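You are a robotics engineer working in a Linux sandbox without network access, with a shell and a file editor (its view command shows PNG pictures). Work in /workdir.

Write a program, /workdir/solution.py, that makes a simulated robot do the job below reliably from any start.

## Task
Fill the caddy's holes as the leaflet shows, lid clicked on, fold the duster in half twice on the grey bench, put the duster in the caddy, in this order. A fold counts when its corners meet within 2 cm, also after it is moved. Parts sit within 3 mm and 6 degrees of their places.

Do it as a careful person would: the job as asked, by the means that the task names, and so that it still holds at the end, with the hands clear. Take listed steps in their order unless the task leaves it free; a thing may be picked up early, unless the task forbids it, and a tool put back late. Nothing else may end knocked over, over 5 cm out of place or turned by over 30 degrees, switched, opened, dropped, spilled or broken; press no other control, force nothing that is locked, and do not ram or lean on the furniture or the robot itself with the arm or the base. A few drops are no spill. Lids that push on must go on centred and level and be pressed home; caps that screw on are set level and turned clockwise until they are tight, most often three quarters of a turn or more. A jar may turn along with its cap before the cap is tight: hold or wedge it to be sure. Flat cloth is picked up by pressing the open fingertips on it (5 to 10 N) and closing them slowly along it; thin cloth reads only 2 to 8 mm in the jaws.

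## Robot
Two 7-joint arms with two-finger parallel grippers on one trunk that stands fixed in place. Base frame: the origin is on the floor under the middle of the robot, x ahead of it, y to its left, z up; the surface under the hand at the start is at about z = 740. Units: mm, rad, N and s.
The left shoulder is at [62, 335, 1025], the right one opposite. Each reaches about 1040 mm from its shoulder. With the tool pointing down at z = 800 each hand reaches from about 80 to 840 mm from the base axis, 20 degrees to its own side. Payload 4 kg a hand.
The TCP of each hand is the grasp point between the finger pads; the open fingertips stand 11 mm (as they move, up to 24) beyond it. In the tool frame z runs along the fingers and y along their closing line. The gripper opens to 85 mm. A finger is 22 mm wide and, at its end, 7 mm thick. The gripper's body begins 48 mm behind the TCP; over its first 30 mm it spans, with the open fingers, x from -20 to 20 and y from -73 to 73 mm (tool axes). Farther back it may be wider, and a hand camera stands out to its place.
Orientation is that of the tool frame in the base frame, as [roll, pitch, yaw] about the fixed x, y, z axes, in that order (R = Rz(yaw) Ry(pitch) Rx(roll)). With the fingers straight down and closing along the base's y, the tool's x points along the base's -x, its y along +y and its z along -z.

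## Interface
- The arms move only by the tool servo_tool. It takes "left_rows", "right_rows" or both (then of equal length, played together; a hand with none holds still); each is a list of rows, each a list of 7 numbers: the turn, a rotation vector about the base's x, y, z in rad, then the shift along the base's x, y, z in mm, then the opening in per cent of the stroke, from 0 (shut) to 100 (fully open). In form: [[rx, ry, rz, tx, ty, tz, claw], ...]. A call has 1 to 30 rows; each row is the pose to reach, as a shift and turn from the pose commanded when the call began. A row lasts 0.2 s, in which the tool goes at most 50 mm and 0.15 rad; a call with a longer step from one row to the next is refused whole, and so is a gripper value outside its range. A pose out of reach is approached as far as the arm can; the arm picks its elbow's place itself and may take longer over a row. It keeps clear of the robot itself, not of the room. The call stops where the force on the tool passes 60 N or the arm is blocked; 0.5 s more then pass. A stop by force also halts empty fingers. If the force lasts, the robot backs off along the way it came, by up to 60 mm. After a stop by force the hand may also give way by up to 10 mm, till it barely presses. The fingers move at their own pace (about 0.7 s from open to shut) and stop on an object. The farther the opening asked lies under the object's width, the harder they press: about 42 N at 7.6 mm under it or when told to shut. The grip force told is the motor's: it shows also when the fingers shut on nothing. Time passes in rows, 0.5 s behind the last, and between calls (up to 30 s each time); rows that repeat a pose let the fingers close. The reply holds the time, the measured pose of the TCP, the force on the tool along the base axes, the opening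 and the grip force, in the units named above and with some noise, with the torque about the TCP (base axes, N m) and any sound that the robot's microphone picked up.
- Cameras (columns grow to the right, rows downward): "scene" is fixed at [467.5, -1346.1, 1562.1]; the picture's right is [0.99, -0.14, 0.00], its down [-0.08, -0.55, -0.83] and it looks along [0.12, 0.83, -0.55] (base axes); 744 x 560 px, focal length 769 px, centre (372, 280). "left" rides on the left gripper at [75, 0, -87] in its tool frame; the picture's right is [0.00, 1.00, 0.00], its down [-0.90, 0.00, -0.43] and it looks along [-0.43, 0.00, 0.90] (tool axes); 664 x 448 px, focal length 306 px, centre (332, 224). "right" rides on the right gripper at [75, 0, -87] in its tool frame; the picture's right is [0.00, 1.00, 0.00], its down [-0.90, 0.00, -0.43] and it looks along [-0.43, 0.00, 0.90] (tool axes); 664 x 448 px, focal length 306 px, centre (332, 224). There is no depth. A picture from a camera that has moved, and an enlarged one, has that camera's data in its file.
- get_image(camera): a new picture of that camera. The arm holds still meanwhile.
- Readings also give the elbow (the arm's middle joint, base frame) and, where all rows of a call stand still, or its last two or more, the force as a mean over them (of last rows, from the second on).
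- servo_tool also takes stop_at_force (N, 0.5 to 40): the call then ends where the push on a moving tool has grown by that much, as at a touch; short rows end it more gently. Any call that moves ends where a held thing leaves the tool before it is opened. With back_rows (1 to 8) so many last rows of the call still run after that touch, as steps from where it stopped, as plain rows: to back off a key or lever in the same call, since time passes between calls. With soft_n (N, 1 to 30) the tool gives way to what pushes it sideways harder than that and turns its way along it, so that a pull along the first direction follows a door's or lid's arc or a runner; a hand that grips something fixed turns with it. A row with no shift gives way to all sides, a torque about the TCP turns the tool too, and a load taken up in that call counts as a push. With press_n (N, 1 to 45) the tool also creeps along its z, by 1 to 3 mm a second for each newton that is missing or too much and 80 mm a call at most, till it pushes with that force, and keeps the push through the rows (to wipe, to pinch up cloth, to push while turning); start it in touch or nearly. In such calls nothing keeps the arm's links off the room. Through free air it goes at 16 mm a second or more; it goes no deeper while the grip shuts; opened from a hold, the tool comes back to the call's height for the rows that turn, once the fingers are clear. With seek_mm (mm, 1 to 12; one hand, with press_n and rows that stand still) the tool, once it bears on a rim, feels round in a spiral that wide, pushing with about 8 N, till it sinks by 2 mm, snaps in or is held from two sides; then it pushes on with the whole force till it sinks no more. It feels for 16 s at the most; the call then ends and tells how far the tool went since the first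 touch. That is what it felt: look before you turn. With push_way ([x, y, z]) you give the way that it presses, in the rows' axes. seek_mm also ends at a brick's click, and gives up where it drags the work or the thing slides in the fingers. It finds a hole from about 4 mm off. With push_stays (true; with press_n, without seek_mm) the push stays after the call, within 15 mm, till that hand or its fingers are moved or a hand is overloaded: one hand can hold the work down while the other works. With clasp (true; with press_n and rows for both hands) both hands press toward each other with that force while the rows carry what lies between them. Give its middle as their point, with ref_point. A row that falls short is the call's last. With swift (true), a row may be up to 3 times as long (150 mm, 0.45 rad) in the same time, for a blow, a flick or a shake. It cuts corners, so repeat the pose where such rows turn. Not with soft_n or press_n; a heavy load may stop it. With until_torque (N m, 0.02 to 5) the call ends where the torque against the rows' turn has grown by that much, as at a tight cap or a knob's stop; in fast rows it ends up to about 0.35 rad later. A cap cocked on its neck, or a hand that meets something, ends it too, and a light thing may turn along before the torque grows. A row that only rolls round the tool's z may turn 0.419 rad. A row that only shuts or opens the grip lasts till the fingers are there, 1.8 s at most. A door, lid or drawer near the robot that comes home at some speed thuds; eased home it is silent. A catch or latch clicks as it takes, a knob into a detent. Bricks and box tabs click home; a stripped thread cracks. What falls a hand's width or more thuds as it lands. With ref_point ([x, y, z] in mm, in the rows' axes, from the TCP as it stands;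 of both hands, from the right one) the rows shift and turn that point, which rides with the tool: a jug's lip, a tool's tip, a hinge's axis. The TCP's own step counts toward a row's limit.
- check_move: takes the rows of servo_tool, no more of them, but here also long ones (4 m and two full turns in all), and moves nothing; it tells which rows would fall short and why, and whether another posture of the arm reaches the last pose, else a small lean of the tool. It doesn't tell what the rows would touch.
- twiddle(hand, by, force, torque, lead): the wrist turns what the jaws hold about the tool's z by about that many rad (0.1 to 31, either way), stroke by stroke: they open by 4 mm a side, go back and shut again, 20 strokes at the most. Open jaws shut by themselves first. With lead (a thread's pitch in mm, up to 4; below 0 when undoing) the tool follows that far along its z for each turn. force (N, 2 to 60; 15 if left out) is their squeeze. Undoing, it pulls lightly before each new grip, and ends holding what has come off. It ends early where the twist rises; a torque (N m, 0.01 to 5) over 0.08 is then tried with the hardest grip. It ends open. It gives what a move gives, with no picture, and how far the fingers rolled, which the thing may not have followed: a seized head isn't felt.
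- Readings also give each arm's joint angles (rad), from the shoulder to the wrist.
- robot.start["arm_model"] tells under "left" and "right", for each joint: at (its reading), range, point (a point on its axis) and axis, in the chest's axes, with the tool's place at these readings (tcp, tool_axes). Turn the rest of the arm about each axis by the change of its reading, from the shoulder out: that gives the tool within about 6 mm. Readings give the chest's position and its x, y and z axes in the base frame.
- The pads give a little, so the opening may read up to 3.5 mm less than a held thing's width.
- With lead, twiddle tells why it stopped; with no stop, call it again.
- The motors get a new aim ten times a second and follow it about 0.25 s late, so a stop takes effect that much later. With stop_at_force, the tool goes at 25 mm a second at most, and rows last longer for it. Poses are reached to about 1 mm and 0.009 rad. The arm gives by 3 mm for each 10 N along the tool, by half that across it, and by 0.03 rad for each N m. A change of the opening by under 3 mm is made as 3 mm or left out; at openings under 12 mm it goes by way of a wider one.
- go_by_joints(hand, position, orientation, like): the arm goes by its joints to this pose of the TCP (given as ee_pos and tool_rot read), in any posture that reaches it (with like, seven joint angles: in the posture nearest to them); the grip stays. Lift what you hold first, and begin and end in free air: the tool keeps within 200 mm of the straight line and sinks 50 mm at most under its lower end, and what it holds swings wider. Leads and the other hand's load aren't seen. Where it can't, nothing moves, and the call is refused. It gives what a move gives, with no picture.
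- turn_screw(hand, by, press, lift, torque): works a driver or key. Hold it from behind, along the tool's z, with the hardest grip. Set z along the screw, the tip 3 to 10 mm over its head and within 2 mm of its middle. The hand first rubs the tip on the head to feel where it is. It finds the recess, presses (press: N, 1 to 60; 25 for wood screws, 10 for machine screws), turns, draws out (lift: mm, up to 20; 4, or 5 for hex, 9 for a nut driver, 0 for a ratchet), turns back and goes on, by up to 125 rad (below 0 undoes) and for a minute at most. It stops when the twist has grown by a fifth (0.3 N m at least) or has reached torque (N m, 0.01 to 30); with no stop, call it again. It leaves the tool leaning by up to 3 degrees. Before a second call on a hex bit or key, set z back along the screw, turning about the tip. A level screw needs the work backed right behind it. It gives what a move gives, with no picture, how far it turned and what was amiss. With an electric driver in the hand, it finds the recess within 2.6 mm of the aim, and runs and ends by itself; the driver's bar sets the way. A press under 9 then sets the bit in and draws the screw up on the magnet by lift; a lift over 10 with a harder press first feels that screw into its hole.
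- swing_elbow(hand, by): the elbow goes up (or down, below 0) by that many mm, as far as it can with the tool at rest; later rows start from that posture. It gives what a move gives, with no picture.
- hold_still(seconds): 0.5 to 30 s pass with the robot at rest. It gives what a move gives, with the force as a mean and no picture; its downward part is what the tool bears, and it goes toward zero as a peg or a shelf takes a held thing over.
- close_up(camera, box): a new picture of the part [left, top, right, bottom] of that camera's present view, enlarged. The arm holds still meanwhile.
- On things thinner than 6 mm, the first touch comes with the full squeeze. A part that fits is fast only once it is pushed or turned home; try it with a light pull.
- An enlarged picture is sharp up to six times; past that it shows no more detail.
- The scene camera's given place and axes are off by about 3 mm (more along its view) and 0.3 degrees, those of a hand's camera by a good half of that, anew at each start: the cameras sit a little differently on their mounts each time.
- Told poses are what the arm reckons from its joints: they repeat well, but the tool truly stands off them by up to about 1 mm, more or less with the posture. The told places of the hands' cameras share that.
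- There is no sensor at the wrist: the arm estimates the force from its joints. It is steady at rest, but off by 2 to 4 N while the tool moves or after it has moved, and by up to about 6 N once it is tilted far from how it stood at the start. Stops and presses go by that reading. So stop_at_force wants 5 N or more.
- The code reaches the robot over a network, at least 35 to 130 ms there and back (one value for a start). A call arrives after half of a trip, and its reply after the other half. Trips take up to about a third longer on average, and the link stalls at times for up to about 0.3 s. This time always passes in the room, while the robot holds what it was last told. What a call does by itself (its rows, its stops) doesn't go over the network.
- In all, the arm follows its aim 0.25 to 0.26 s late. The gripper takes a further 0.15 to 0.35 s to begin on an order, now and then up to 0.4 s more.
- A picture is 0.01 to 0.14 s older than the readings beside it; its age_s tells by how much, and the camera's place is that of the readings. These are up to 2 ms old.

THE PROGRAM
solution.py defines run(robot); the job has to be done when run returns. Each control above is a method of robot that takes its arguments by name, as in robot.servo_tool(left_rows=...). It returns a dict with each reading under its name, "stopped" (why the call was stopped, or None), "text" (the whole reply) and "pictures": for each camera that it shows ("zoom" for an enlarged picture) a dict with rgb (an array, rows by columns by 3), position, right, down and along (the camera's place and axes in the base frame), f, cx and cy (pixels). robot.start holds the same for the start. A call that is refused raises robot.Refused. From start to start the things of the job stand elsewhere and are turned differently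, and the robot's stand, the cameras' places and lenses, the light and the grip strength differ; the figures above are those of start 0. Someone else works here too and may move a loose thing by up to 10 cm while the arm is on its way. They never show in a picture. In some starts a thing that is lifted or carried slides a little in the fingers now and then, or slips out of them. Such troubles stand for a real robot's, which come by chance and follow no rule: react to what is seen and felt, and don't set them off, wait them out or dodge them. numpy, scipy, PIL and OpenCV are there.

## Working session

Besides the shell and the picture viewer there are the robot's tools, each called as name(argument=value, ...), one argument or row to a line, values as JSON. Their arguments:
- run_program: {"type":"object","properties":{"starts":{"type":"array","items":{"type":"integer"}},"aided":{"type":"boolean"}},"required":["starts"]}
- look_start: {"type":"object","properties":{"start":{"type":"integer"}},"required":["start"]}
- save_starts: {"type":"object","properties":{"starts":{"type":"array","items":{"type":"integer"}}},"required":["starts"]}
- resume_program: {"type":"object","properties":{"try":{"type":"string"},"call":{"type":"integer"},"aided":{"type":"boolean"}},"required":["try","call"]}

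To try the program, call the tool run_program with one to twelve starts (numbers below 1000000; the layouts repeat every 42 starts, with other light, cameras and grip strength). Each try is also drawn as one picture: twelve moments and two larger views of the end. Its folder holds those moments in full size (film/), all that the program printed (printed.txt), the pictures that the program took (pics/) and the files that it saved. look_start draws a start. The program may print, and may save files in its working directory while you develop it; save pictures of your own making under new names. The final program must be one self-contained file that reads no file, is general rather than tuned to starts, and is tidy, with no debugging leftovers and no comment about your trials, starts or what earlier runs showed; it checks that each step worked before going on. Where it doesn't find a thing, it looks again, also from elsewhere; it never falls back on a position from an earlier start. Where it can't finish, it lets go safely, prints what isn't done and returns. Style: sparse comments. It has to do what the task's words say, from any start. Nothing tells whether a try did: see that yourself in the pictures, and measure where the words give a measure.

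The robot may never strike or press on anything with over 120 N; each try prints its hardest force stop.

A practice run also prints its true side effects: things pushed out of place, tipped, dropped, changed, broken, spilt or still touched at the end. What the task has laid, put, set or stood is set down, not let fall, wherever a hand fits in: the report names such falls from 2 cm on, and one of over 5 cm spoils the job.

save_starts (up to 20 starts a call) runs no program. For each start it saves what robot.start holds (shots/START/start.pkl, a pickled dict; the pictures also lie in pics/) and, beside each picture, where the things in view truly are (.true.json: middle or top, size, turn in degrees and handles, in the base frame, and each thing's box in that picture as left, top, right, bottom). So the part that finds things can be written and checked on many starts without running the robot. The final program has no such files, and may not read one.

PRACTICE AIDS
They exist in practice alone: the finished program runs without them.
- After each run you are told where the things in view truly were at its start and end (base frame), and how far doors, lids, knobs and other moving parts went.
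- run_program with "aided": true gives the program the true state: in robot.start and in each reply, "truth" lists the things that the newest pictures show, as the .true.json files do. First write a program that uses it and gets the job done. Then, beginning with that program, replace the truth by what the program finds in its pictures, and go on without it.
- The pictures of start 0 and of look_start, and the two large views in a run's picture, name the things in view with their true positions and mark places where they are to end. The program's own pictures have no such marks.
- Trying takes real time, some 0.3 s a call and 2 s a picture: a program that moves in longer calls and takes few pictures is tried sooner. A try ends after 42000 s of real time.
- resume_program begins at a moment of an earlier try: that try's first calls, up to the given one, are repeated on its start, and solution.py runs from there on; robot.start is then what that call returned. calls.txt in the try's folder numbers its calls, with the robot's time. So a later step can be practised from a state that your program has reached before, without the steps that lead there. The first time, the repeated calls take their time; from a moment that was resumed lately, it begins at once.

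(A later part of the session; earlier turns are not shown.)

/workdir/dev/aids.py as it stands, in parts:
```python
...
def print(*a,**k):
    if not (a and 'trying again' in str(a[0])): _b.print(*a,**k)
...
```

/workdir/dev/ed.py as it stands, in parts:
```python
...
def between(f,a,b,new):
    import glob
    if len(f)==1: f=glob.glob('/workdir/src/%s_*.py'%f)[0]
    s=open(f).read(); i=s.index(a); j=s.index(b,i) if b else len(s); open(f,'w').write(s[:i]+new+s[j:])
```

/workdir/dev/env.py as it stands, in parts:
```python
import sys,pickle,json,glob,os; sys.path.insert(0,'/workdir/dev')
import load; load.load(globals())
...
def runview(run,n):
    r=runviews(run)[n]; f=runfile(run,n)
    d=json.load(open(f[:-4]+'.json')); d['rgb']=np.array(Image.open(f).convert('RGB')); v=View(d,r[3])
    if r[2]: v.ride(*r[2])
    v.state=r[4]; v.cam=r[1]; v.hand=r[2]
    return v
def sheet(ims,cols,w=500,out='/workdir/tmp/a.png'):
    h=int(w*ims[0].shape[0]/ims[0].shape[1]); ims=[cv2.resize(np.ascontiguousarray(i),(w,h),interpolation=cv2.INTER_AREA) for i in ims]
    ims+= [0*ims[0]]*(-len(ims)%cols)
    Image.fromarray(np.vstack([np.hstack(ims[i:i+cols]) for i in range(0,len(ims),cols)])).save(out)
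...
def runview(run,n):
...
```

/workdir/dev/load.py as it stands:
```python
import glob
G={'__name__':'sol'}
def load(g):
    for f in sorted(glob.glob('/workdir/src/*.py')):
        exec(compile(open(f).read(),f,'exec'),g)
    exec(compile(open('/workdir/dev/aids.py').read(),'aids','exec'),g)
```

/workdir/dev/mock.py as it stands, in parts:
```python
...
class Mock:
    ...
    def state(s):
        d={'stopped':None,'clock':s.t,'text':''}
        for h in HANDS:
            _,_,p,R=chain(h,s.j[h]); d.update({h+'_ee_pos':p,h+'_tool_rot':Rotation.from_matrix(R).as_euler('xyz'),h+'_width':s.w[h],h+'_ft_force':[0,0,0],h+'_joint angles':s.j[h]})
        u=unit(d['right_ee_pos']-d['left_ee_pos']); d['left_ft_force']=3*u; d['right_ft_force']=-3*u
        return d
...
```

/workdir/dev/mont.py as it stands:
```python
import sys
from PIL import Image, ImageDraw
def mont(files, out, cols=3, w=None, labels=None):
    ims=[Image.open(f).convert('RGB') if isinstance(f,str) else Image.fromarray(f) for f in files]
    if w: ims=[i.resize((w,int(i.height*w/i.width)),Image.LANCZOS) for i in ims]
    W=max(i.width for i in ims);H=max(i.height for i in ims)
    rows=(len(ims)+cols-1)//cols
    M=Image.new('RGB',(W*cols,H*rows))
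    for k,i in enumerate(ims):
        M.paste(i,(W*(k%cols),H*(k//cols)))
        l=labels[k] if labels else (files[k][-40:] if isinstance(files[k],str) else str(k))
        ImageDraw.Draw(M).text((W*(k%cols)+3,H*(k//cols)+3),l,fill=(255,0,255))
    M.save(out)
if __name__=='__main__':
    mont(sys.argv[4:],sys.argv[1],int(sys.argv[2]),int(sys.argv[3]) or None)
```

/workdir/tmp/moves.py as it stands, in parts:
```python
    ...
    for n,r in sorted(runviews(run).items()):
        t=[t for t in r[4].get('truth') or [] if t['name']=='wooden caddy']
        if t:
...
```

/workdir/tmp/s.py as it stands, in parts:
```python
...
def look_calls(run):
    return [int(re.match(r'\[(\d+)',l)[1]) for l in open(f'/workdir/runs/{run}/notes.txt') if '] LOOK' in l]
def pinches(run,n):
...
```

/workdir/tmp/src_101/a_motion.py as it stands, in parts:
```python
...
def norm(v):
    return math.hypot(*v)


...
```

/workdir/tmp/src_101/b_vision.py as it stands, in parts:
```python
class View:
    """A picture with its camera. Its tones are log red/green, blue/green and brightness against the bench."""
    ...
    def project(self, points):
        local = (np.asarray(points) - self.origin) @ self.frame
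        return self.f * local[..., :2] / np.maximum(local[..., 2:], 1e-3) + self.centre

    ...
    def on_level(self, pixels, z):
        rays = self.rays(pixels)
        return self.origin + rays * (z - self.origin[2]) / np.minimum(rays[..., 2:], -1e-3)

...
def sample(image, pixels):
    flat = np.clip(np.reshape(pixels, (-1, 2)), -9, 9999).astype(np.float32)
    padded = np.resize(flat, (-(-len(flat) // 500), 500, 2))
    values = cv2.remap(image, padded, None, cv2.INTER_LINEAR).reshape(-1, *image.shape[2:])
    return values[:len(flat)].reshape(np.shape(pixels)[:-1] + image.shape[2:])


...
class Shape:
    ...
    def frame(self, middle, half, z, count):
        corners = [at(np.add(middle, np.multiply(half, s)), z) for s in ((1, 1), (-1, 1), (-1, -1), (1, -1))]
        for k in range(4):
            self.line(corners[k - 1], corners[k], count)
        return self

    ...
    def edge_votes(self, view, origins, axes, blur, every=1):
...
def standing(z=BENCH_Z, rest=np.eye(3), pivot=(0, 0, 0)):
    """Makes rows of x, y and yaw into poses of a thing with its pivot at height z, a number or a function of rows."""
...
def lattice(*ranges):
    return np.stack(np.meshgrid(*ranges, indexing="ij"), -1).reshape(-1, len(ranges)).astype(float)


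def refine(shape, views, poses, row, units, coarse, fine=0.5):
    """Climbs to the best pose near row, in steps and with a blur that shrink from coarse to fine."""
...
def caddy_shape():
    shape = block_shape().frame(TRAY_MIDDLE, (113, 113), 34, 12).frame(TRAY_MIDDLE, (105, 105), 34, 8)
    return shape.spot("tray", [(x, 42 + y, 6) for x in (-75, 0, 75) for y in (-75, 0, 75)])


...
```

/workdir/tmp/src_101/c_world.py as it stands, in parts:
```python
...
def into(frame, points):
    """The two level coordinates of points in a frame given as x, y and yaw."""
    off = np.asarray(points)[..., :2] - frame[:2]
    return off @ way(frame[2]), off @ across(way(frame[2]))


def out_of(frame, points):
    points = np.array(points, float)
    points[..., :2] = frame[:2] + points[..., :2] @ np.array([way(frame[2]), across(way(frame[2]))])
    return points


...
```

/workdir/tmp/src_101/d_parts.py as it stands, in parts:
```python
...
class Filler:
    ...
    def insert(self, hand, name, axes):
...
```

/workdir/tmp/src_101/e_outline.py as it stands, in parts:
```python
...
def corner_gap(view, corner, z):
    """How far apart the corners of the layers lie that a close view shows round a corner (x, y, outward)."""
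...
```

```bash
cd /workdir && sed -n 330,545p src/d_parts.py;  sed -n 76,113p runs/101_start311/trace.txt | sed 's/C\[\[.*\]\]//' | cut -c1-200; head -14 runs/101_start311/notes.txt | cut -c1-200 | tail -4
```

```text
            rig.shift(hand, 3 * UP)
            self.feel_round(hand)
        elif name != "lid":
            rig.shift(hand, (home[2] - rig.pos(hand)[2]) * UP, speed=20)
        note("home", name, rig.pos(hand) - home, rig.force(hand))
        if rig.pos(hand)[2] > home[2] + (5.5 if name == "lid" else 8):
            self.upside_down = self.fell and name == "lid"
            raise Failed(f"the {name} did not go into its hole")
        self.let_go(hand, name, seat)
        if name == "lid":
            self.press_lid(hand, axes)
        if not self.is_seated(hand, name) and self.missing([name]):
            self.square_up(name)

    def square_up(self, name):
        """Squeezes a part that leans in its hole upright, across the block and then along it."""
        seat = self.seat(name)
        self.hand = hand = nearer_hand(seat[0])
        stances = [cheapest([self.stance(hand, name, seat, pitch, (swing, swing + math.pi), True) for pitch in PITCHES])
                   for swing in (0, math.pi / 2)]
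        if name == "lid" or cheapest(stances)[1] is None:
            raise Failed(f"the {name} does not sit in its place")
        for _, axes in stances:
            if axes is not None and name not in self.place.parts:
                self.place.parts[name] = seat
                self.come_over(hand, name, seat, axes)
                self.open_wide(hand, name, grip_point(name, seat, axes))
                self.grasp(hand, name, seat, axes)
                self.let_go(hand, name, seat)
                self.is_seated(hand, name)
        self.place.parts.setdefault(name, seat)

    def is_seated(self, hand, name):
        parts, seat = self.place.parts, self.seat(name)
        parts[name] = seat
        note("seated?", name, tz(self.rig, name))
        if not self.sight(hand, name, True) or norm(parts[name][0] - seat[0]) > (9 if name == "lid" else 4.5):
            del parts[name]
        return name in parts

    def missing(self, names):
        """Those of these parts that no slanting look at the block shows in their places."""
        place = self.place
        for tilt in (0.4, 0.3, -0.3):
            if names:
                middle, slant = out_of(place.caddy, HOLES["stick"]), across(way(place.caddy[2]))
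                hand = nearer_hand(middle)
                place.overlook(middle, 280, slant=tilt * slant * math.copysign(1, slant @ (middle - SHOULDER[hand][:2])))
                names = [name for name in names if not self.is_seated(hand, name)]
            if names:
                place.seek_caddy()
        return names

    def feel_round(self, hand):
        self.rig.jaws({hand: self.rig.claw[hand]}, 2, press_n=8, seek_mm=4, push_way=[0, 0, -1])

    def press_lid(self, hand, axes):
        """Presses the middle of the lid with the fingertips, harder and harder till it clicks."""
        rig = self.rig
        clear = rig.pos(hand)
        touch = self.place.parts["lid"][0] + 12.5 * UP - lowest_tip(axes, 12)
        rig.jaws({hand: 12}, 2)
        rig.move(hand, touch + 8 * UP, axes, speed=70)
        rig.move(hand, touch + 2 * UP, axes, speed=12)
        for force in (8, 15, 22, 30, 38, 45):
            if force == 15 and rig.pos(hand)[2] > touch[2] + 3.5:
                self.feel_round(hand)
            if force <= 15 or "snap" not in rig.sounds:
                rig.jaws({hand: 12}, 2, press_n=force, push_way=[0, 0, -1])
                note("press", force, rig.pos(hand) - touch, rig.force(hand), rig.sounds)
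        rig.shift(hand, 15 * UP, speed=40)
        rig.move(hand, clear, axes, claw=70)
        if "snap" not in rig.sounds:
            self.upside_down = self.fell
            raise Failed("the lid did not click on")

    def open_wide(self, hand, name, pos):
        """Opens the jaws for a part as far as there is room with the hand at this place."""
        widths = GRIPS[name][0] + np.array([10, 18, 26])
        rooms = np.array([self.place.clearance(placed(hand_balls(width), pos, self.rig.axes(hand)), [name]) for width in widths])
        self.rig.jaws({hand: widths[rooms > min(rooms[0], 5) - 0.3].max()}, 3)

    def let_go(self, hand, name, pose):
        self.open_wide(hand, name, self.rig.pos(hand))
        self.place.parts[name] = pose
        self.rig.shift(hand, headroom(name, pose[1]) * UP, speed=60)

    def set_down(self, hand, name, pose, axes):
        axes = self.carry(hand, name, pose[0] + 30 * UP, axes)
        self.rig.move(hand, pose[0] - axes @ self.hold[0] - 2 * UP, axes, speed=25, stop_at_force=10)
        self.let_go(hand, name, (pose[0], axes @ self.hold[1]))

    def turn_over(self, giver, name, spot):
        """Passes the held part to the other hand, which takes it by its other end and stands it on the spot."""
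        place, rig, taker = self.place, self.rig, OTHER[giver]
        width, height, depth = GRIPS[name]
        pitch = math.asin(self.source[1][2, 0]) + math.pi / 2
        self.carry(giver, name, at((min(spot[0], 520), 0), 930), tool_axes(-SIDE[giver] * math.pi / 2, pitch))
        axes = leaning(0.0, [0, SIDE[giver] * math.pi / 2])
        foot = fingertip(width) - depth + height
        pos = self.held_pose(giver)[0] - (foot - SIZES[name][1]) * axes[:, 2]
        place.travel(taker, pos - 90 * axes[:, 2], axes, claw=width + 20)
        rig.move(taker, pos, axes, speed=60)
        rig.jaws({taker: width - 10}, 4)
        if abs(rig.width(taker) - width) > 4:
            rig.jaws({taker: STROKE})
            rig.shift(taker, -90 * axes[:, 2])
            raise Failed(f"the {name} could not be passed from hand to hand")
        rig.jaws({giver: width + 20}, 3)
        rig.shift(giver, -90 * rig.axes(giver)[:, 2])
        self.hand, self.hold, self.tilt = taker, (foot * UP, tool_axes(0.0).T), 0.0
        self.source, self.upside_down = ((spot, np.eye(3)), tool_axes(0.0)), False
        place.park(giver)
        self.set_down(taker, name, *self.source)

    def ways_aside(self, name):
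        """Plans that stand a part on a free spot."""
        goals = [(spot, np.eye(3)) for spot in self.free_spots(None)[:12:6]]
        return [(*self.carry_plan(hand, name, self.place.parts[name], goal), goal) for goal in goals for hand in HANDS]

    def advance(self, name):
        """Carries a part one stage on its way, or a neighbour out of the way; tells whether the part is in its place."""
        parts = self.place.parts
        plans = [(*plan, name) for plan in (self.ways_up if is_lying(parts[name][1]) else self.ways_onward)(name)]
        for other in PARTS[PARTS.index(name) + 1:]:
            blocked = all(plan[0] == math.inf for plan in plans)
            if blocked and other in parts and not is_lying(parts[other][1]) and norm(parts[other][0] - parts[name][0]) < 110:
                plans += [(*plan, other) for plan in self.ways_aside(other)]
        cost, hand, pick, put, goal, name = cheapest(plans + [(math.inf, None, None, None, None, name)])
        note("plan", name, np.array([p[0] for p in plans]), hand, goal is None)
        if cost == math.inf:
            self.draw_loose(name)
            return False
        self.hand, self.part = hand, name
        self.place.park(OTHER[hand])
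        self.pick(hand, name, pick)
        if self.upside_down:
            self.turn_over(hand, name, self.free_spots(name)[0])
        elif goal is not None:
            self.set_down(hand, name, goal, put)
        else:
            self.insert(hand, name, put)
            return True
        return False

    def put_back(self, hand, name):
        """Sets the held part down as it was taken, or else in the same way on a free spot."""
        (origin, own), axes = self.source
        goals = [self.source]
        for spot, swing in itertools.product(self.free_spots(None)[:24:8], (0, 1.2, -1.2)):
            spin = turn((bearing(spot - SHOULDER[hand]) + swing - heading_of(axes)) * UP)
            goals.append(((spot + (origin[2] - self.place.ground(origin)) * UP, spin @ own), spin @ axes))
        for goal in goals:
            with contextlib.suppress(Failed):
                self.set_down(hand, name, *goal)
                self.lost_at = None
                return
        self.lost_at = self.rig.pos(hand)
        self.place.unload(hand)

    def recover(self, name):
        """Frees the hand after a trouble, and forgets where the part is unless it is in sight."""
        place, rig, hand = self.place, self.rig, self.hand
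        if name not in place.parts:
            self.lost_at = rig.pos(hand)
        elif rig.is_loaded(hand):
            rig.jaws({hand: min(rig.width(hand) + 10, STROKE)}, 3)
        rig.shift(hand, max(0.0, 850 - rig.pos(hand)[2]) * UP, speed=60)
        if rig.is_loaded(hand):
            self.put_back(hand, name)
        self.fell |= name not in place.parts
        if name in place.parts and not self.sight(hand, name):
            self.forget(name)
        place.seek_caddy()

    def forget(self, name):
        spot = row_of(name, *self.place.parts.pop(name))[:2]
        self.empty.append(spot)
        self.lost_at = spot if self.lost_at is None else self.lost_at

    def fit(self, name):
        self.lost_at, self.empty, self.fell, self.upside_down = None, [], False, False
        for _ in range(30):
            self.hand = None
            if name not in self.place.parts:
                self.place.seek_part(name, self.lost_at, self.empty)
            try:
                if self.advance(name):
                    self.fitted.add(name)
                    return
            except Failed as trouble:
                print(f"{trouble}; trying again")
                note("TROUBLE", trouble)
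                if self.hand is None:
                    self.forget(name)
                else:
                    with contextlib.suppress(Failed):
                        self.recover(self.part)
        raise Failed(f"the {name} could not be put in its place")

    def fill(self):
        """Fits the parts in the leaflet's order, and again those that are then not seen in their places."""
        for _ in range(3):
            for name in PARTS:
                if name not in self.fitted:
                    self.fit(name)
            for name in self.missing(PARTS[1:]):
                try:
                    self.square_up(name)
                except Failed:
                    self.fitted.remove(name)
            if len(self.fitted) == len(PARTS):
                return
        raise Failed("the parts do not stay in their places")
76 t138.6 (179s) servo_tool {'right_rows': 4} r [ 665.7 -174.3  813.5] hd-3 lean[23. -1.] w52.6 F[-2.1 -1.7 14.5] J[ 0.4  0.8  0.2  1.6  0.   0.4 -0.4]   
77 t139.4 (180s) servo_tool {'right_rows': 1} r [ 665.8 -174.3  813.5] hd-3 lean[23. -1.] w52.6 F[-0.6 -1.1 10.6] J[ 0.4  0.8  0.2  1.6  0.   0.4 -0.4]   
78 t156.3 (209s) servo_tool {'right_rows': 4, 'press_n': 8, 'seek_mm': 4, 'push_way': [0, 0, -1]} r [ 665.7 -174.   812.5] hd-3 lean[23. -1.] w52.6 F[2.3 1.3 8.9] J[ 0.4  0.8  0.2  1.6  0.   0.4 -0.4]
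79 t157.7 (211s) servo_tool {'right_rows': 4} r [ 663.9 -176.5  844.3] hd-3 lean[22. -1.] w52.6 F[ 0.5 -0.5 -0.4] J[ 0.4  0.7  0.2  1.6  0.   0.5 -0.4]   
80 t161.4 (216s) servo_tool {'right_rows': 30} r [363.6 -67.1 860.6] hd28 lean[17.  9.] w42.5 F[1.1 0.4 1. ] J[ 0.9  0.3  0.2  2.3  0.2  0.2 -0.5]   heard: thud | stopped in row 13 (right hand): the h
81 t164.0 (218s) servo_tool {'right_rows': 10} r [ 537.1 -313.1 1058.9] hd28 lean[10.  6.] w85.3 F[ 0.2 -1.1 -0.6] J[ 0.   0.3  0.1  1.5 -0.1  1.2  0.6]   
82 t164.0 (218s) get_image {'camera': 'right'}  
83 t167.0 (220s) servo_tool {'right_rows': 9} r [ 355.5  -69.1 1012.6] hd18 lean[-0. -0.] w85.3 F[ 1.7 -0.7 -0.1] J[ 0.6  0.2 -0.1  1.7  0.   1.2 -0.4]   
84 t167.0 (221s) get_image {'camera': 'right'}  
85 t170.1 (223s) servo_tool {'right_rows': 12} r [250.5  -7.5 989.1] hd-28 lean[ 23. -12.] w85.3 F[ 2.3 -1.1  0.3] J[ 1.3  0.3 -0.1  1.8  0.5  1.2 -2.1]   
86 t170.1 (223s) get_image {'camera': 'right'}  
87 t174.3 (226s) servo_tool {'right_rows': 14} r [399.4 -76.6 809.4] hd30 lean[ 0. -0.] w76.0 F[-0.3  0.4  0.4] J[ 0.4  0.6 -0.4  1.9  0.4  0.7 -0.5]   
88 t174.3 (226s) close_up {'camera': 'right', 'box': [183, 129, 480, 329]}  
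89 t175.2 (227s) servo_tool {'right_rows': 1} r [398.8 -77.8 794.2] hd30 lean[ 0. -0.] w76.0 F[2.7 1.7 1.3] J[ 0.4  0.7 -0.4  1.9  0.4  0.6 -0.5]   
90 t177.1 (228s) servo_tool {'right_rows': 3, 'stop_at_force': 12} r [398.5 -76.7 762.4] hd30 lean[-0. -0.] w76.0 F[2.4 1.6 1.9] J[ 0.4  0.7 -0.3  1.9  0.4  0.5 -0.5]   
91 t177.9 (229s) servo_tool {'right_rows': 1} r [398.6 -76.5 762.8] hd30 lean[ 0. -0.] w76.0 F[2.5 1.5 1.9] J[ 0.4  0.7 -0.3  1.9  0.4  0.5 -0.5]   
92 t180.7 (231s) servo_tool {'right_rows': 6} r [398.4 -76.6 763.2] hd30 lean[ 0. -0.] w53.3 F[2.4 1.4 2. ] J[ 0.4  0.7 -0.3  1.9  0.4  0.5 -0.5]   
93 t181.8 (232s) servo_tool {'right_rows': 2} r [399.2 -76.6 789.2] hd30 lean[ 0. -0.] w53.3 F[ 2.4  0.4 -0.3] J[ 0.4  0.7 -0.4  1.9  0.4  0.6 -0.5]   
94 t186.5 (239s) servo_tool {'right_rows': 30} r [398.7 -61.4 970.4] hd47 lean[ 0. 25.] w42.8 F[ 1.8 -0.6  2.6] J[-0.2  0.3 -0.7  1.9 -0.2  0.8  0.5]   heard: thud | stopped in row 15 (right hand): th
95 t187.3 (240s) servo_tool {'right_rows': 1} r [398.8 -61.8 970.3] hd47 lean[ 0. 25.] w42.8 F[ 1.1 -0.1  1.8] J[-0.2  0.3 -0.7  1.9 -0.2  0.8  0.5]   
96 t189.7 (241s) servo_tool {'right_rows': 9} r [ 553.5 -332.7 1060.2] hd51 lean[7. 9.] w85.0 F[1.4 2.1 0.8] J[-0.5  0.4 -0.6  1.4  0.1  1.3  0.9]   
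97 t189.7 (241s) get_image {'camera': 'right'}  
98 t192.5 (244s) servo_tool {'right_rows': 9} r [ 394.6  -68.2 1011.9] hd61 lean[-0. -0.] w85.0 F[ 1.7 -1.   0. ] J[ 0.2  0.4 -0.7  1.6  0.3  1.3  0.2]   
99 t192.5 (244s) get_image {'camera': 'right'}  
100 t195.6 (246s) servo_tool {'right_rows': 12} r [ 436.9 -183.3  990. ] hd107 lean[-7. 25.] w85.0 F[0.3 1.4 1.1] J[-0.6  0.5 -1.   1.7 -0.   1.1  1.6]   
101 t195.6 (246s) get_image {'camera': 'right'}  
102 t199.6 (249s) servo_tool {'right_rows': 14} r [390.8 -46.8 808.2] hd45 lean[ 0. -0.] w76.0 F[ 0.2 -0.1 -0.7] J[ 0.5  0.6 -0.2  1.9  0.2  0.7 -0.1]   
103 t199.6 (250s) close_up {'camera': 'right', 'box': [180, 128, 480, 330]}  
104 t200.6 (250s) servo_tool {'right_rows': 1} r [390.4 -46.  793. ] hd45 lean[ 0. -0.] w76.0 F[ 0.   0.5 -0.5] J[ 0.6  0.7 -0.2  1.9  0.2  0.6 -0.1]   
105 t202.4 (252s) servo_tool {'right_rows': 3, 'stop_at_force': 12} r [391.2 -46.5 762.6] hd45 lean[ 0. -0.] w76.0 F[1.6 1.1 2.3] J[ 0.6  0.7 -0.2  1.9  0.3  0.6 -0.2]   
106 t203.2 (252s) servo_tool {'right_rows': 1} r [391.7 -45.1 763.1] hd45 lean[-0.  0.] w76.0 F[ 0.5 -1.4  0.4] J[ 0.6  0.7 -0.2  1.9  0.3  0.6 -0.1]   
107 t205.9 (255s) servo_tool {'right_rows': 6} r [391.7 -45.2 763.2] hd45 lean[-0.  0.] w53.3 F[ 0.4 -1.4  0.5] J[ 0.6  0.7 -0.2  1.9  0.3  0.6 -0.1]   
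108 t207.7 (257s) servo_tool {'right_rows': 2} r [391.3 -45.8 788.8] hd45 lean[-0.  0.] w53.3 F[ 1.6  0.7 -0.5] J[ 0.5  0.7 -0.2  1.9  0.2  0.6 -0.1]   
109 t214.8 (267s) servo_tool {'right_rows': 30} r [397.6 -28.3 970.3] hd80 lean[ 1. 71.] w43.2 F[-0.4 -0.8  1. ] J[-0.8  1.2 -1.3  2.2 -0.6  0.2  1.9]   heard: thud | stopped in row 23 (right hand): t
110 t215.6 (268s) servo_tool {'right_rows': 1} r [397.4 -28.  970.1] hd80 lean[ 1. 71.] w43.2 F[ 1.6 -1.2  0. ] J[-0.8  1.2 -1.3  2.2 -0.7  0.2  1.9]   heard: thud
111 t218.9 (270s) swing_elbow {'hand': 'right', 'by': 178.86028317032992} r [397.7 -28.1 970.2] hd80 lean[ 1. 71.] w43.2 F[ 1.6 -0.4  0. ] J[-0.3  0.7 -0.4  2.2 -1.4  1.   2.6]  
112 t221.8 (272s) servo_tool {'right_rows': 11} r [ 575.8 -344.5 1059.9] hd74 lean[ 3. 11.] w85.3 F[ 0.3  0.  -0.3] J[-0.1  0.5  0.1  1.2 -0.2  1.4  1.5]  
113 t221.8 (272s) get_image {'camera': 'right'}  
[10 t12] spot stick False [374.2 151.5   0. ] 0.47
[10 t12] spot brush False [514.3  -2.1   0. ] 0.46
[10 t12] plan can [3.6 inf] left True
[13 t27] sight can [518.7 440.5   0. ] 0.58 [0.26 2.34 0.  ]
```

```bash
cd /workdir && cat > tmp/seen.py <<'E'
import sys,re; sys.path.insert(0,'/workdir/dev')
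from env import *
out=pickle.load(open('tmp/seen.pkl','rb')) if os.path.exists('tmp/seen.pkl') else {}
for f in sorted(glob.glob('runs/%s_*/notes.txt'%sys.argv[1])):
    run=f.split('/')[1]
    for l in open(f):
        m=re.match(r'\[(\d+) t\d+\] SEEN (\d) \[(.*)\] (\S+) (\S+) (\S+)',l)
        if m:
            n=int(m[1]); v=runview(run,n); c=np.array(m[3].split(),float); z=float(m[4])
            k=np.array([t for t in v.state['truth'] if t['name']=='duster'][0]['own_corners'])
            d=np.linalg.norm(k[:,:2]-c[:2],axis=1); k=k[np.argsort(d)[:2*int(m[2])]]
            pic=dict(rgb=v.rgb,position=v.origin,right=v.frame[:,0],down=v.frame[:,1],along=v.frame[:,2],f=v.f,cx=v.centre[0]+.5,cy=v.centre[1]+.5)
            out[run,n]=(pic,v.cast,v.open.astype(np.uint8),c,z,k,int(m[2]))
pickle.dump(out,open('tmp/seen.pkl','wb')); print(len(out))
E
ls tmp/*.pkl; mv tmp/seen.pkl tmp/seen_old.pkl 2>/dev/null; python3 tmp/seen.py '09[4-7]'
cat > tmp/seen2.py <<'E'
import sys,re; sys.path.insert(0,'/workdir/dev')
from env import *
D=pickle.load(open('tmp/seen.pkl','rb')); R=[]
for key,(pic,cast,op,c,z,k,folds) in D.items():
    v=View(pic,cast); v.open=op.astype(np.float32)
    g=np.linalg.norm(k[:,None]-k,axis=2).max(); e=corner_gap(v,c,z); R.append((e-g,key,g,e,folds,v,c,z,k))
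R.sort(key=lambda r:r[0]); print(' '.join('%d/%d'%(r[2],r[3]) for r in R))
ims=[]
for _,key,g,e,folds,v,c,z,k in R[:8]+R[-4:]:
    steps=np.arange(-30,60,0.25); fr=c+[0,0,0.75*math.pi]
    px=v.project(out_of(fr,lattice(steps,steps,[z]))).reshape(len(steps),-1,2); im=sample(v.rgb,px).copy()
    for q in k:
        a,b=into(fr,v.on_level(v.project(q),z)); cv2.circle(im,(int((b+30)*4),int((a+30)*4)),3,(255,0,0),-1)
    cv2.putText(im,'%s %d f%d t%d e%d'%(key[0][1:].replace('start',''),key[1],folds,g,e),(3,16),0,0.55,(255,0,255),2); ims.append(im)
sheet(ims,4,360)
E
python3 tmp/seen2.py
```

```text
tmp/holds.pkl
tmp/layouts.pkl
tmp/s2.pkl
tmp/slides.pkl
tmp/tips18.pkl
109
32/2 29/2 37/17 16/4 10/1 27/18 12/4 9/2 10/2 9/2 18/11 8/2 8/2 7/1 16/11 14/10 19/15 5/2 16/13 12/9 5/2 13/10 4/1 10/7 9/7 12/9 10/8 8/6 9/7 6/4 17/16 3/1 16/14 11/9 3/1 3/1 4/2 8/6 3/1 15/14 9/8 8/7 17/16 3/3 8/8 2/2 7/7 9/9 3/3 12/12 15/15 3/3 11/11 11/11 6/6 5/5 14/15 9/9 1/1 11/11 9/10 15/15 4/4 7/7 26/27 8/8 11/12 7/7 6/6 8/8 26/27 8/9 5/5 2/3 13/14 10/11 4/5 9/9 10/10 12/13 12/13 13/13 7/8 5/6 16/17 11/12 8/9 12/13 3/5 14/16 12/13 7/9 7/9 12/13 7/9 10/12 10/12 12/14 15/17 9/11 18/20 7/10 7/9 12/14 3/6 7/10 18/22 1/9 18/27
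```

View /workdir/tmp/a.png

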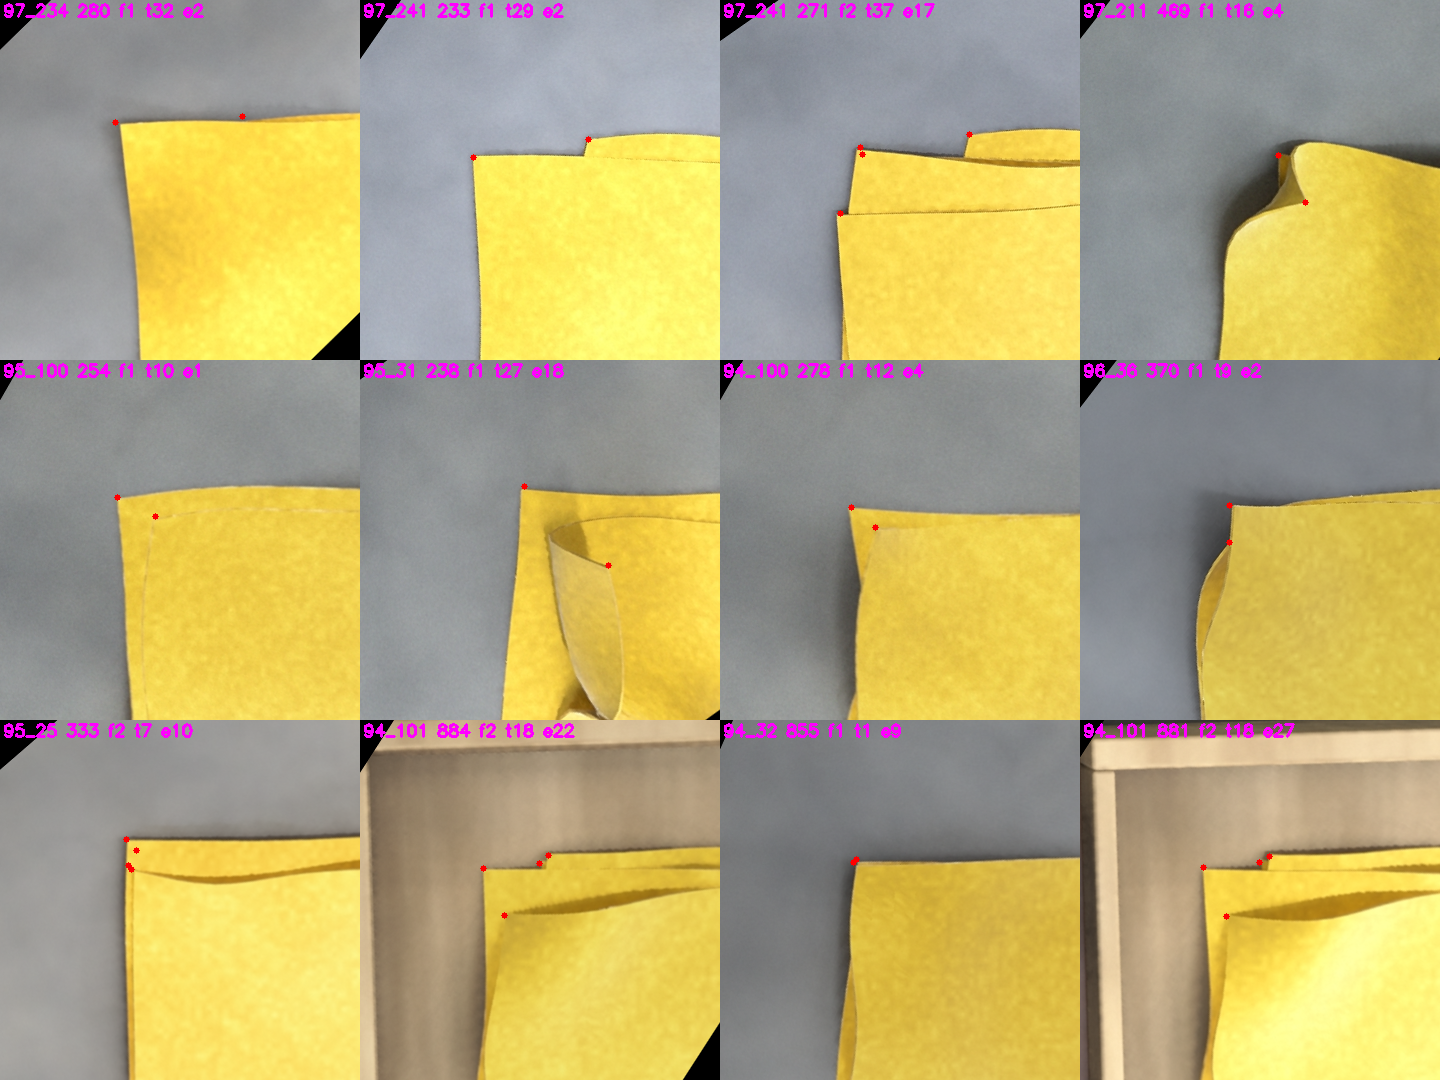

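```bash
cd /workdir && python3 - <<'E'
import sys; sys.path.insert(0,'dev')
from ed import *
between('e','    foremost, *beside =','    return np.linalg.norm(tips[:, None]','''    foremost = points[points.sum(1).argmin()]
    beside = points[(fullness < 0.37) & (np.linalg.norm(points - foremost, axis=1) < 42)]
    tips = np.array([top[top.sum(1).argmin()] - 4, foremost, *beside])
''')
E
sed -n 26,33p src/e_outline.py; python3 tmp/seen2.py; for k in 1 2 3; do grep -h "] NEAT $k" runs/09[4-7]_*/notes.txt | sed 's/.*NEAT//; s/True gap//' | sort -k5 -n | tr '\n' ';'; echo; done
```

```text
    top = steps[np.argwhere(fields == np.bincount(fields[fields > 0], minlength=1).argmax())]
    points, fullness = steps[np.argwhere(cloth)], cv2.GaussianBlur(cloth.astype(np.float32), (0, 0), 9)[cloth]
    foremost = points[points.sum(1).argmin()]
    beside = points[(fullness < 0.37) & (np.linalg.norm(points - foremost, axis=1) < 42)]
    tips = np.array([top[top.sum(1).argmin()] - 4, foremost, *beside])
    return np.linalg.norm(tips[:, None] - tips, axis=2).max()


32/2 29/2 16/5 10/1 10/1 27/18 12/4 10/2 9/2 9/2 18/11 9/2 7/1 8/2 8/2 8/2 7/1 16/11 11/7 5/2 12/9 17/14 16/13 11/8 5/2 13/10 4/1 10/7 9/7 12/9 8/6 10/8 6/4 18/16 3/1 3/1 17/16 16/14 11/9 19/17 10/9 3/1 4/2 8/6 12/10 3/1 15/14 9/8 8/7 14/13 3/3 8/8 15/14 2/2 7/7 37/37 9/9 3/3 12/12 15/15 3/3 4/4 6/6 11/11 11/11 5/5 9/9 1/1 9/10 7/7 8/8 6/6 14/15 7/7 5/5 8/9 2/3 4/5 13/14 9/9 10/10 12/13 12/13 13/13 7/8 12/13 5/6 7/9 11/12 8/9 12/13 3/5 26/28 16/17 26/28 14/15 7/9 7/9 10/12 12/14 12/14 15/17 9/11 7/9 3/6 7/10 18/22 1/9 18/27
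 1 [320.7 158. ] 0.96  19.34; 1 [319.2 159. ] 0.97  9.90; 1 [319.9 158. ] 0.97  4.24; 1 [317.6 157.2] 0.97  3.16; 1 [321.2 158.2] 0.95  3.74; 1 [320.2 157.7] 0.97  5.39; 1 [319.6 158.2] 0.97  5.92; 1 [318.3 158.9] 0.96  6.08; 1 [319.7 160.5] 0.96  6.32; 1 [320.3 158.5] 0.97  7.21; 1 [319.  159.4] 0.97  7.35; 1 [320.9 158.9] 0.97  7.35; 1 [321.1 160.5] 0.96  7.81; 1 [318.5 157.7] 0.98  9.17; 1 [315.1 157.4] 0.98  9.70; 1 [319.6 160.6] 0.95  10.00; 1 [315.9 159.1] 0.98  10.25; 1 [320.9 160.1] 0.96  10.49; 1 [318.6 159.6] 0.95  11.00; 1 [325.9 158.3] 0.96  12.04; 1 [319.5 157.5] 0.97  12.25; 1 [320.4 158.6] 0.96  12.33; 1 [317.6 158.4] 0.98  12.45; 1 [317.3 155.8] 0.95  16.16; 1 [307.9 163.7] 0.87  16.52; 1 [328.6 154.3] 0.93  16.58; 1 [314.7 159.1] 0.96  18.63; 1 [326.3 137.5] 0.96  24.76; 1 [322.7 156.1] 0.91  26.08; 1 [316.1 160.3] 0.94  27.15; 1 [319.5 162.5] 0.93  29.07; 1 [326.2 167.4] 0.92  32.77; 1 [320.  153.4] 0.88  46.87; 1 [326.9 139.3] 0.94  71.72;
 2 [158.5 162. ] 0.97  12.85; 2 [158.6 160. ] 0.97  13.38; 2 [159.5 160. ] 0.97  5.39; 2 [160.7 162. ] 0.97  7.00; 2 [163.3 159.8] 0.97  7.35; 2 [159.3 159.8] 0.98  8.06; 2 [158.6 158.9] 0.98  8.19; 2 [161.9 160.8] 0.97  8.37; 2 [159. 162.] 0.97  8.54; 2 [158.4 158.7] 0.97  8.83; 2 [163.8 161.7] 0.97  8.94; 2 [161.8 158.7] 0.97  9.11; 2 [162.8 163.2] 0.95  9.90; 2 [160.8 161.6] 0.96  10.49; 2 [157.4 162.6] 0.97  10.82; 2 [160.9 158.8] 0.97  12.12; 2 [161. 157.] 0.97  12.57; 2 [164.3 165.8] 0.92  12.57; 2 [162.1 160.5] 0.96  13.00; 2 [159.3 158.7] 0.98  14.53; 2 [164.9 163.9] 0.94  14.87; 2 [160.7 163.6] 0.95  15.81; 2 [159.4 162.4] 0.96  16.16; 2 [160.2 159.5] 0.97  17.49; 2 [160.5 158.1] 0.97  18.06; 2 [162.5 166.7] 0.92  37.82; 2 [161.9 179.8] 0.88  145.40;
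 3 [163.1 159. ] 0.93  11.83; 3 [160.4 161. ] 0.96  11.05; 3 [158.8 162. ] 0.97  17.92; 3 [160.4 160.4] 0.97  5.39; 3 [161.2 161.4] 0.97  7.87; 3 [162.7 159.5] 0.97  7.87; 3 [161.7 160.5] 0.97  8.31; 3 [158.4 163.5] 0.96  9.00; 3 [163.8 159.2] 0.97  9.11; 3 [161.3 158.9] 0.97  10.49; 3 [157.4 160.9] 0.96  11.22; 3 [161.1 164.5] 0.95  11.70; 3 [156.3 162.2] 0.96  11.75; 3 [166.1 162.8] 0.96  12.08; 3 [167. 163.] 0.95  12.08; 3 [162.  166.2] 0.95  12.37; 3 [159.9 161.9] 0.97  13.89; 3 [162.3 161.9] 0.95  14.46; 3 [160.3 159.2] 0.96  15.30; 3 [159.8 158.5] 0.97  15.36; 3 [161.6 161.8] 0.96  15.81; 3 [160.7 162.4] 0.96  16.34; 3 [159.9 168.1] 0.96  18.44; 3 [158.8 188.3] 0.90  105.09;
```

```bash
cd /workdir && for t in 0.39 0.41 0.43; do sed -i -E "s/\(fullness < 0\.[0-9]+\)/(fullness < $t)/" src/e_outline.py; python3 tmp/seen2.py | awk '{for(i=1;i<=7;i++)printf "%s ",$i; printf "... "; for(i=NF-11;i<=NF;i++)printf "%s ",$i; print ""}'; done
```

```text
32/2 16/5 27/18 10/2 12/4 9/2 10/2 ... 10/12 12/14 15/17 12/14 7/9 9/11 3/6 7/10 15/19 18/22 1/9 18/27 
32/2 16/5 27/18 12/4 10/2 9/2 10/2 ... 15/17 7/9 9/11 12/14 18/20 3/6 12/15 7/10 15/19 1/9 18/28 18/31 
32/3 16/5 27/18 12/4 10/2 10/2 9/2 ... 10/12 10/13 9/11 3/6 12/15 18/21 7/10 12/15 15/19 1/9 18/28 18/32 
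```

```bash
cd /workdir && sed -i -E "s/\(fullness < 0\.[0-9]+\)/(fullness < 0.395)/" src/e_outline.py && cat > tmp/cad.py <<'E'
import sys,re,time; sys.path.insert(0,'/workdir/dev')
from env import *
S=caddy_shape()
for f in sorted(glob.glob('runs/09[57]_*/notes.txt')):
    run=f.split('/')[1]; ns=[(int(m[1]),m[2]) for l in open(f) if (m:=re.match(r'\[(\d+) t\d+\] NEAT (\d)',l))]
    o=[]
    for n,k in ns[:2]+ns[-2:]:
        vs=[runview(run,n-3),runview(run,n-2)]
        t=[t for t in vs[1].state['truth']+vs[0].state['truth'] if t['name']=='wooden caddy']
        if not t: o.append('-'); continue
        t=t[0]; c=at(t['centre'],math.radians(t.get('yaw',t.get('turn',0))))
        r,s=refine(S,vs,standing(),c,(1,1,0.008),3,1.5)
        w=sum(S.edge_votes(v,*standing()(c[None]),1.5)[1][0] for v in vs)
        s2=max(refine(S,vs,standing(),c+d,(1,1,0.008),3,1.5)[1] for d in ([40,0,0],[0,40,0.2]))
        o.append('%s:%.2f(%.0f w%.1f|%.2f)'%(k,s,norm((r-c)[:2]),w,s2))
    print(run,*o)
E
python3 -c "
import sys; sys.path.insert(0,'dev')
from env import *
print([t for t in runview('097_start241',233).state['truth'] if 'caddy' in t['name']])"; time python3 tmp/cad.py
```

```text
[{'name': 'wooden caddy', 'centre': [543.0, -252.0, 757.0], 'size': [226.0, 310.0, 34.0], 'yaw': 149.0, 'tilt': 0, 'foot_top_z': [740.0, 774.0]}, {'name': 'caddy', 'top': [522.0, -288.0, 746.0], 'size': [210.0, 210.0], 'yaw': 149.0}]
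095_start100 0:0.51(5 w1.0|0.51) 0:0.57(1 w1.1|0.57) 2:0.72(1 w0.3|0.72) 3:0.34(1 w1.9|0.34)
095_start101 0:0.53(1 w1.3|0.53) 0:0.51(1 w1.5|0.29) 2:0.54(2 w1.0|0.54) 3:0.43(0 w2.0|0.43)
095_start104 0:0.53(1 w1.2|0.28) 0:0.54(2 w1.2|0.30) 0:0.48(1 w1.3|0.48) 0:0.49(1 w1.1|0.49)
095_start105 0:0.47(4 w1.1|0.47) 0:0.45(2 w1.6|0.45) 2:0.40(1 w1.3|0.40) 3:0.41(1 w2.0|0.41)
095_start25 0:0.43(1 w1.0|0.43) 0:0.48(0 w1.4|0.22) 2:0.64(3 w0.5|0.64) 3:0.41(0 w2.0|0.41)
095_start26 0:0.53(7 w0.6|0.53) 0:0.53(6 w0.8|0.53) 0:0.57(3 w0.4|0.57) 0:0.58(2 w0.5|0.58)
095_start3 0:0.45(7 w1.0|0.45) 0:0.49(3 w1.1|0.49) 2:0.45(2 w1.0|0.45) 3:0.39(1 w2.0|0.16)
095_start31 0:0.49(4 w1.1|0.27) 0:0.51(2 w1.4|0.28) 2:0.61(2 w0.8|0.21) 3:0.36(1 w2.0|0.36)
095_start32 0:0.54(3 w1.0|0.27) 0:0.59(1 w0.9|0.34) 2:0.68(0 w0.3|0.68) 3:0.40(1 w2.0|0.14)
095_start33 0:0.51(2 w1.0|0.51) 0:0.54(2 w1.2|0.54) 0:0.54(1 w1.4|0.54) 0:0.54(1 w1.3|0.54)
095_start34 0:0.42(2 w0.9|0.19) 0:0.54(1 w1.2|0.54) 2:0.43(2 w0.8|0.43) 3:0.33(2 w2.0|0.33)
095_start36 0:0.47(2 w1.4|0.20) 0:0.64(1 w1.1|0.64) 0:0.50(1 w1.7|0.50) 0:0.50(1 w1.5|0.50)
097_start211 0:0.48(3 w1.4|0.48) 0:0.53(3 w1.4|0.53) 1:0.49(1 w1.6|0.49) 2:0.48(1 w1.1|0.48)
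097_start213 0:0.49(0 w1.0|0.49) 0:0.51(1 w1.1|0.51) 2:0.44(2 w1.0|0.44) 3:0.37(1 w2.0|0.17)
097_start219 0:0.45(6 w1.0|0.45) 0:0.51(3 w1.3|0.51) 0:0.50(3 w1.4|0.50) 0:0.48(1 w1.5|0.48)
097_start228 0:0.48(6 w0.7|0.48) 0:0.50(1 w1.2|0.50) 0:0.50(1 w1.2|0.50) 0:0.49(3 w0.9|0.49)
097_start230
097_start231 0:0.47(6 w1.1|0.47) 0:0.46(3 w1.4|0.46) 2:0.41(0 w1.2|0.41) 3:0.40(1 w2.0|0.40)
097_start234 0:0.56(1 w1.1|0.56) 0:0.58(2 w1.2|0.31) 0:0.57(2 w1.1|0.57) 0:0.57(2 w1.1|0.30)
097_start236
097_start241 0:0.49(5 w1.1|0.22) 0:0.46(2 w1.7|0.46) 0:0.47(2 w1.7|0.23) 0:0.51(2 w1.5|0.28)
097_start243 0:0.47(4 w1.0|0.47) 0:0.47(0 w1.3|0.47) 2:0.57(1 w0.8|0.57) 3:0.37(1 w1.9|0.37)
097_start246 0:0.42(3 w1.4|0.42) 0:0.47(3 w1.7|0.47) 0:0.47(3 w1.6|0.47) 0:0.53(3 w1.3|0.28)
097_start249 0:0.42(6 w0.9|0.42) 0:0.45(1 w1.2|0.45) 0:0.45(1 w1.2|0.45) 0:0.43(1 w1.1|0.42)
real	0m32.009s
user	0m31.921s
sys	0m0.228s
```

```bash
cd /workdir && cat tmp/s.py; cat > tmp/t.py <<'E'
import sys,re; sys.path.insert(0,'/workdir/dev')
from env import *
# close views of the looks of given area or more
ims=[]; least=float(sys.argv[3])
for run in sys.argv[4:]:
    run,*rng=run.split(':'); a,b=map(int,rng[0].split('-')) if rng else (0,9999)
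    for l in open(f'runs/{run}/notes.txt'):
        m=re.match(r'\[(\d+) t\d+\] LOOK (\d) area (\S+) \[',l)
        if m and float(m[3])>=least and a<=int(m[1])<=b:
            n=int(m[1]); v=runview(run,n-1); t=[t for t in v.state['truth'] if t['name']=='duster'][0]; c=t['centre']; r=200
            s=np.linspace(r,-r,520); P=at(c,742)+np.dstack([*np.meshgrid(s,s,indexing='ij'),np.zeros((520,520))])
            im=cv2.remap(v.rgb,v.project(P).astype(np.float32),None,cv2.INTER_CUBIC)
            for i,k in enumerate(t['own_corners']):
                q=v.on_level(v.project(np.array(k)),742); cv2.circle(im,(int(260-(q[1]-c[1])*260/r),int(260-(q[0]-c[0])*260/r)),6,[(255,0,0),(0,160,0),(0,0,255),(255,255,255)][i],-1)
            cv2.putText(im,'%s %d %s:%s'%(run.replace('start',''),n,m[2],m[3]),(4,28),0,1.0,(255,0,255),2); ims.append(im)
sheet(ims,int(sys.argv[1]),int(sys.argv[2]))
E
python3 tmp/t.py 7 230 0.55 095_start105:0-420 095_start26 097_start219 097_start249
```

```text
# looks of an aided run with true corners and the pinches made: s.py cols w RUN a-b
import sys,re; sys.path.insert(0,'/workdir/dev')
from env import *
def look_calls(run):
    return [int(re.match(r'\[(\d+)',l)[1]) for l in open(f'/workdir/runs/{run}/notes.txt') if '] LOOK' in l]
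def pinches(run,n):
    for l in open(f'/workdir/runs/{run}/trace.txt'):
        k=int(l.split()[0])
        if k>n and 'get_image' in l: return []
        if k>n and 'press_n' in l:
            return [(np.array(m[1].split(),float),math.radians(float(m[2]))) for m in re.finditer(r'[lr] \[([-\d. ]+)\] hd(-?\d+)',l)]
def tile(run,i,n,r=220,N=480):
    v=runview(run,n); c=v.on_level(v.size/2,742)
    s=np.linspace(r,-r,N); P=at(c,745)+np.dstack([*np.meshgrid(s,s,indexing='ij'),np.zeros((N,N))])
    im=cv2.remap(v.rgb,v.project(P).astype(np.float32),None,cv2.INTER_CUBIC)
    f=lambda q:(int(N/2-(q[1]-c[1])*N/2/r),int(N/2-(q[0]-c[0])*N/2/r))
    t=[t for t in v.state['truth'] if t['name']=='duster'][0]
    for j,k in enumerate(t['own_corners']):
        cv2.circle(im,f(k),3,(0,0,255),-1); cv2.putText(im,'abcd'[j],f(k),0,.8,(0,0,255),2)
    for p,h in pinches(run,n) or []: cv2.line(im,f(p[:2]+31*across(way(h))),f(p[:2]-31*across(way(h))),(255,0,0),2)
    cv2.putText(im,'%s:%d'%(run[9:],i),(4,34),0,1.1,(255,0,255),2); return im[40:-40]  if 0 else im
if __name__=='__main__':
    ims=[]
    for a in sys.argv[3:]:
        if 'start' in a: run=a; L=look_calls(a); continue
        lo,_,hi=a.partition('-'); ims+=[tile(run,i,L[i]) for i in range(int(lo),min(len(L),int(hi or lo)+1))]
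    sheet(ims,int(sys.argv[1]),int(sys.argv[2]))
```

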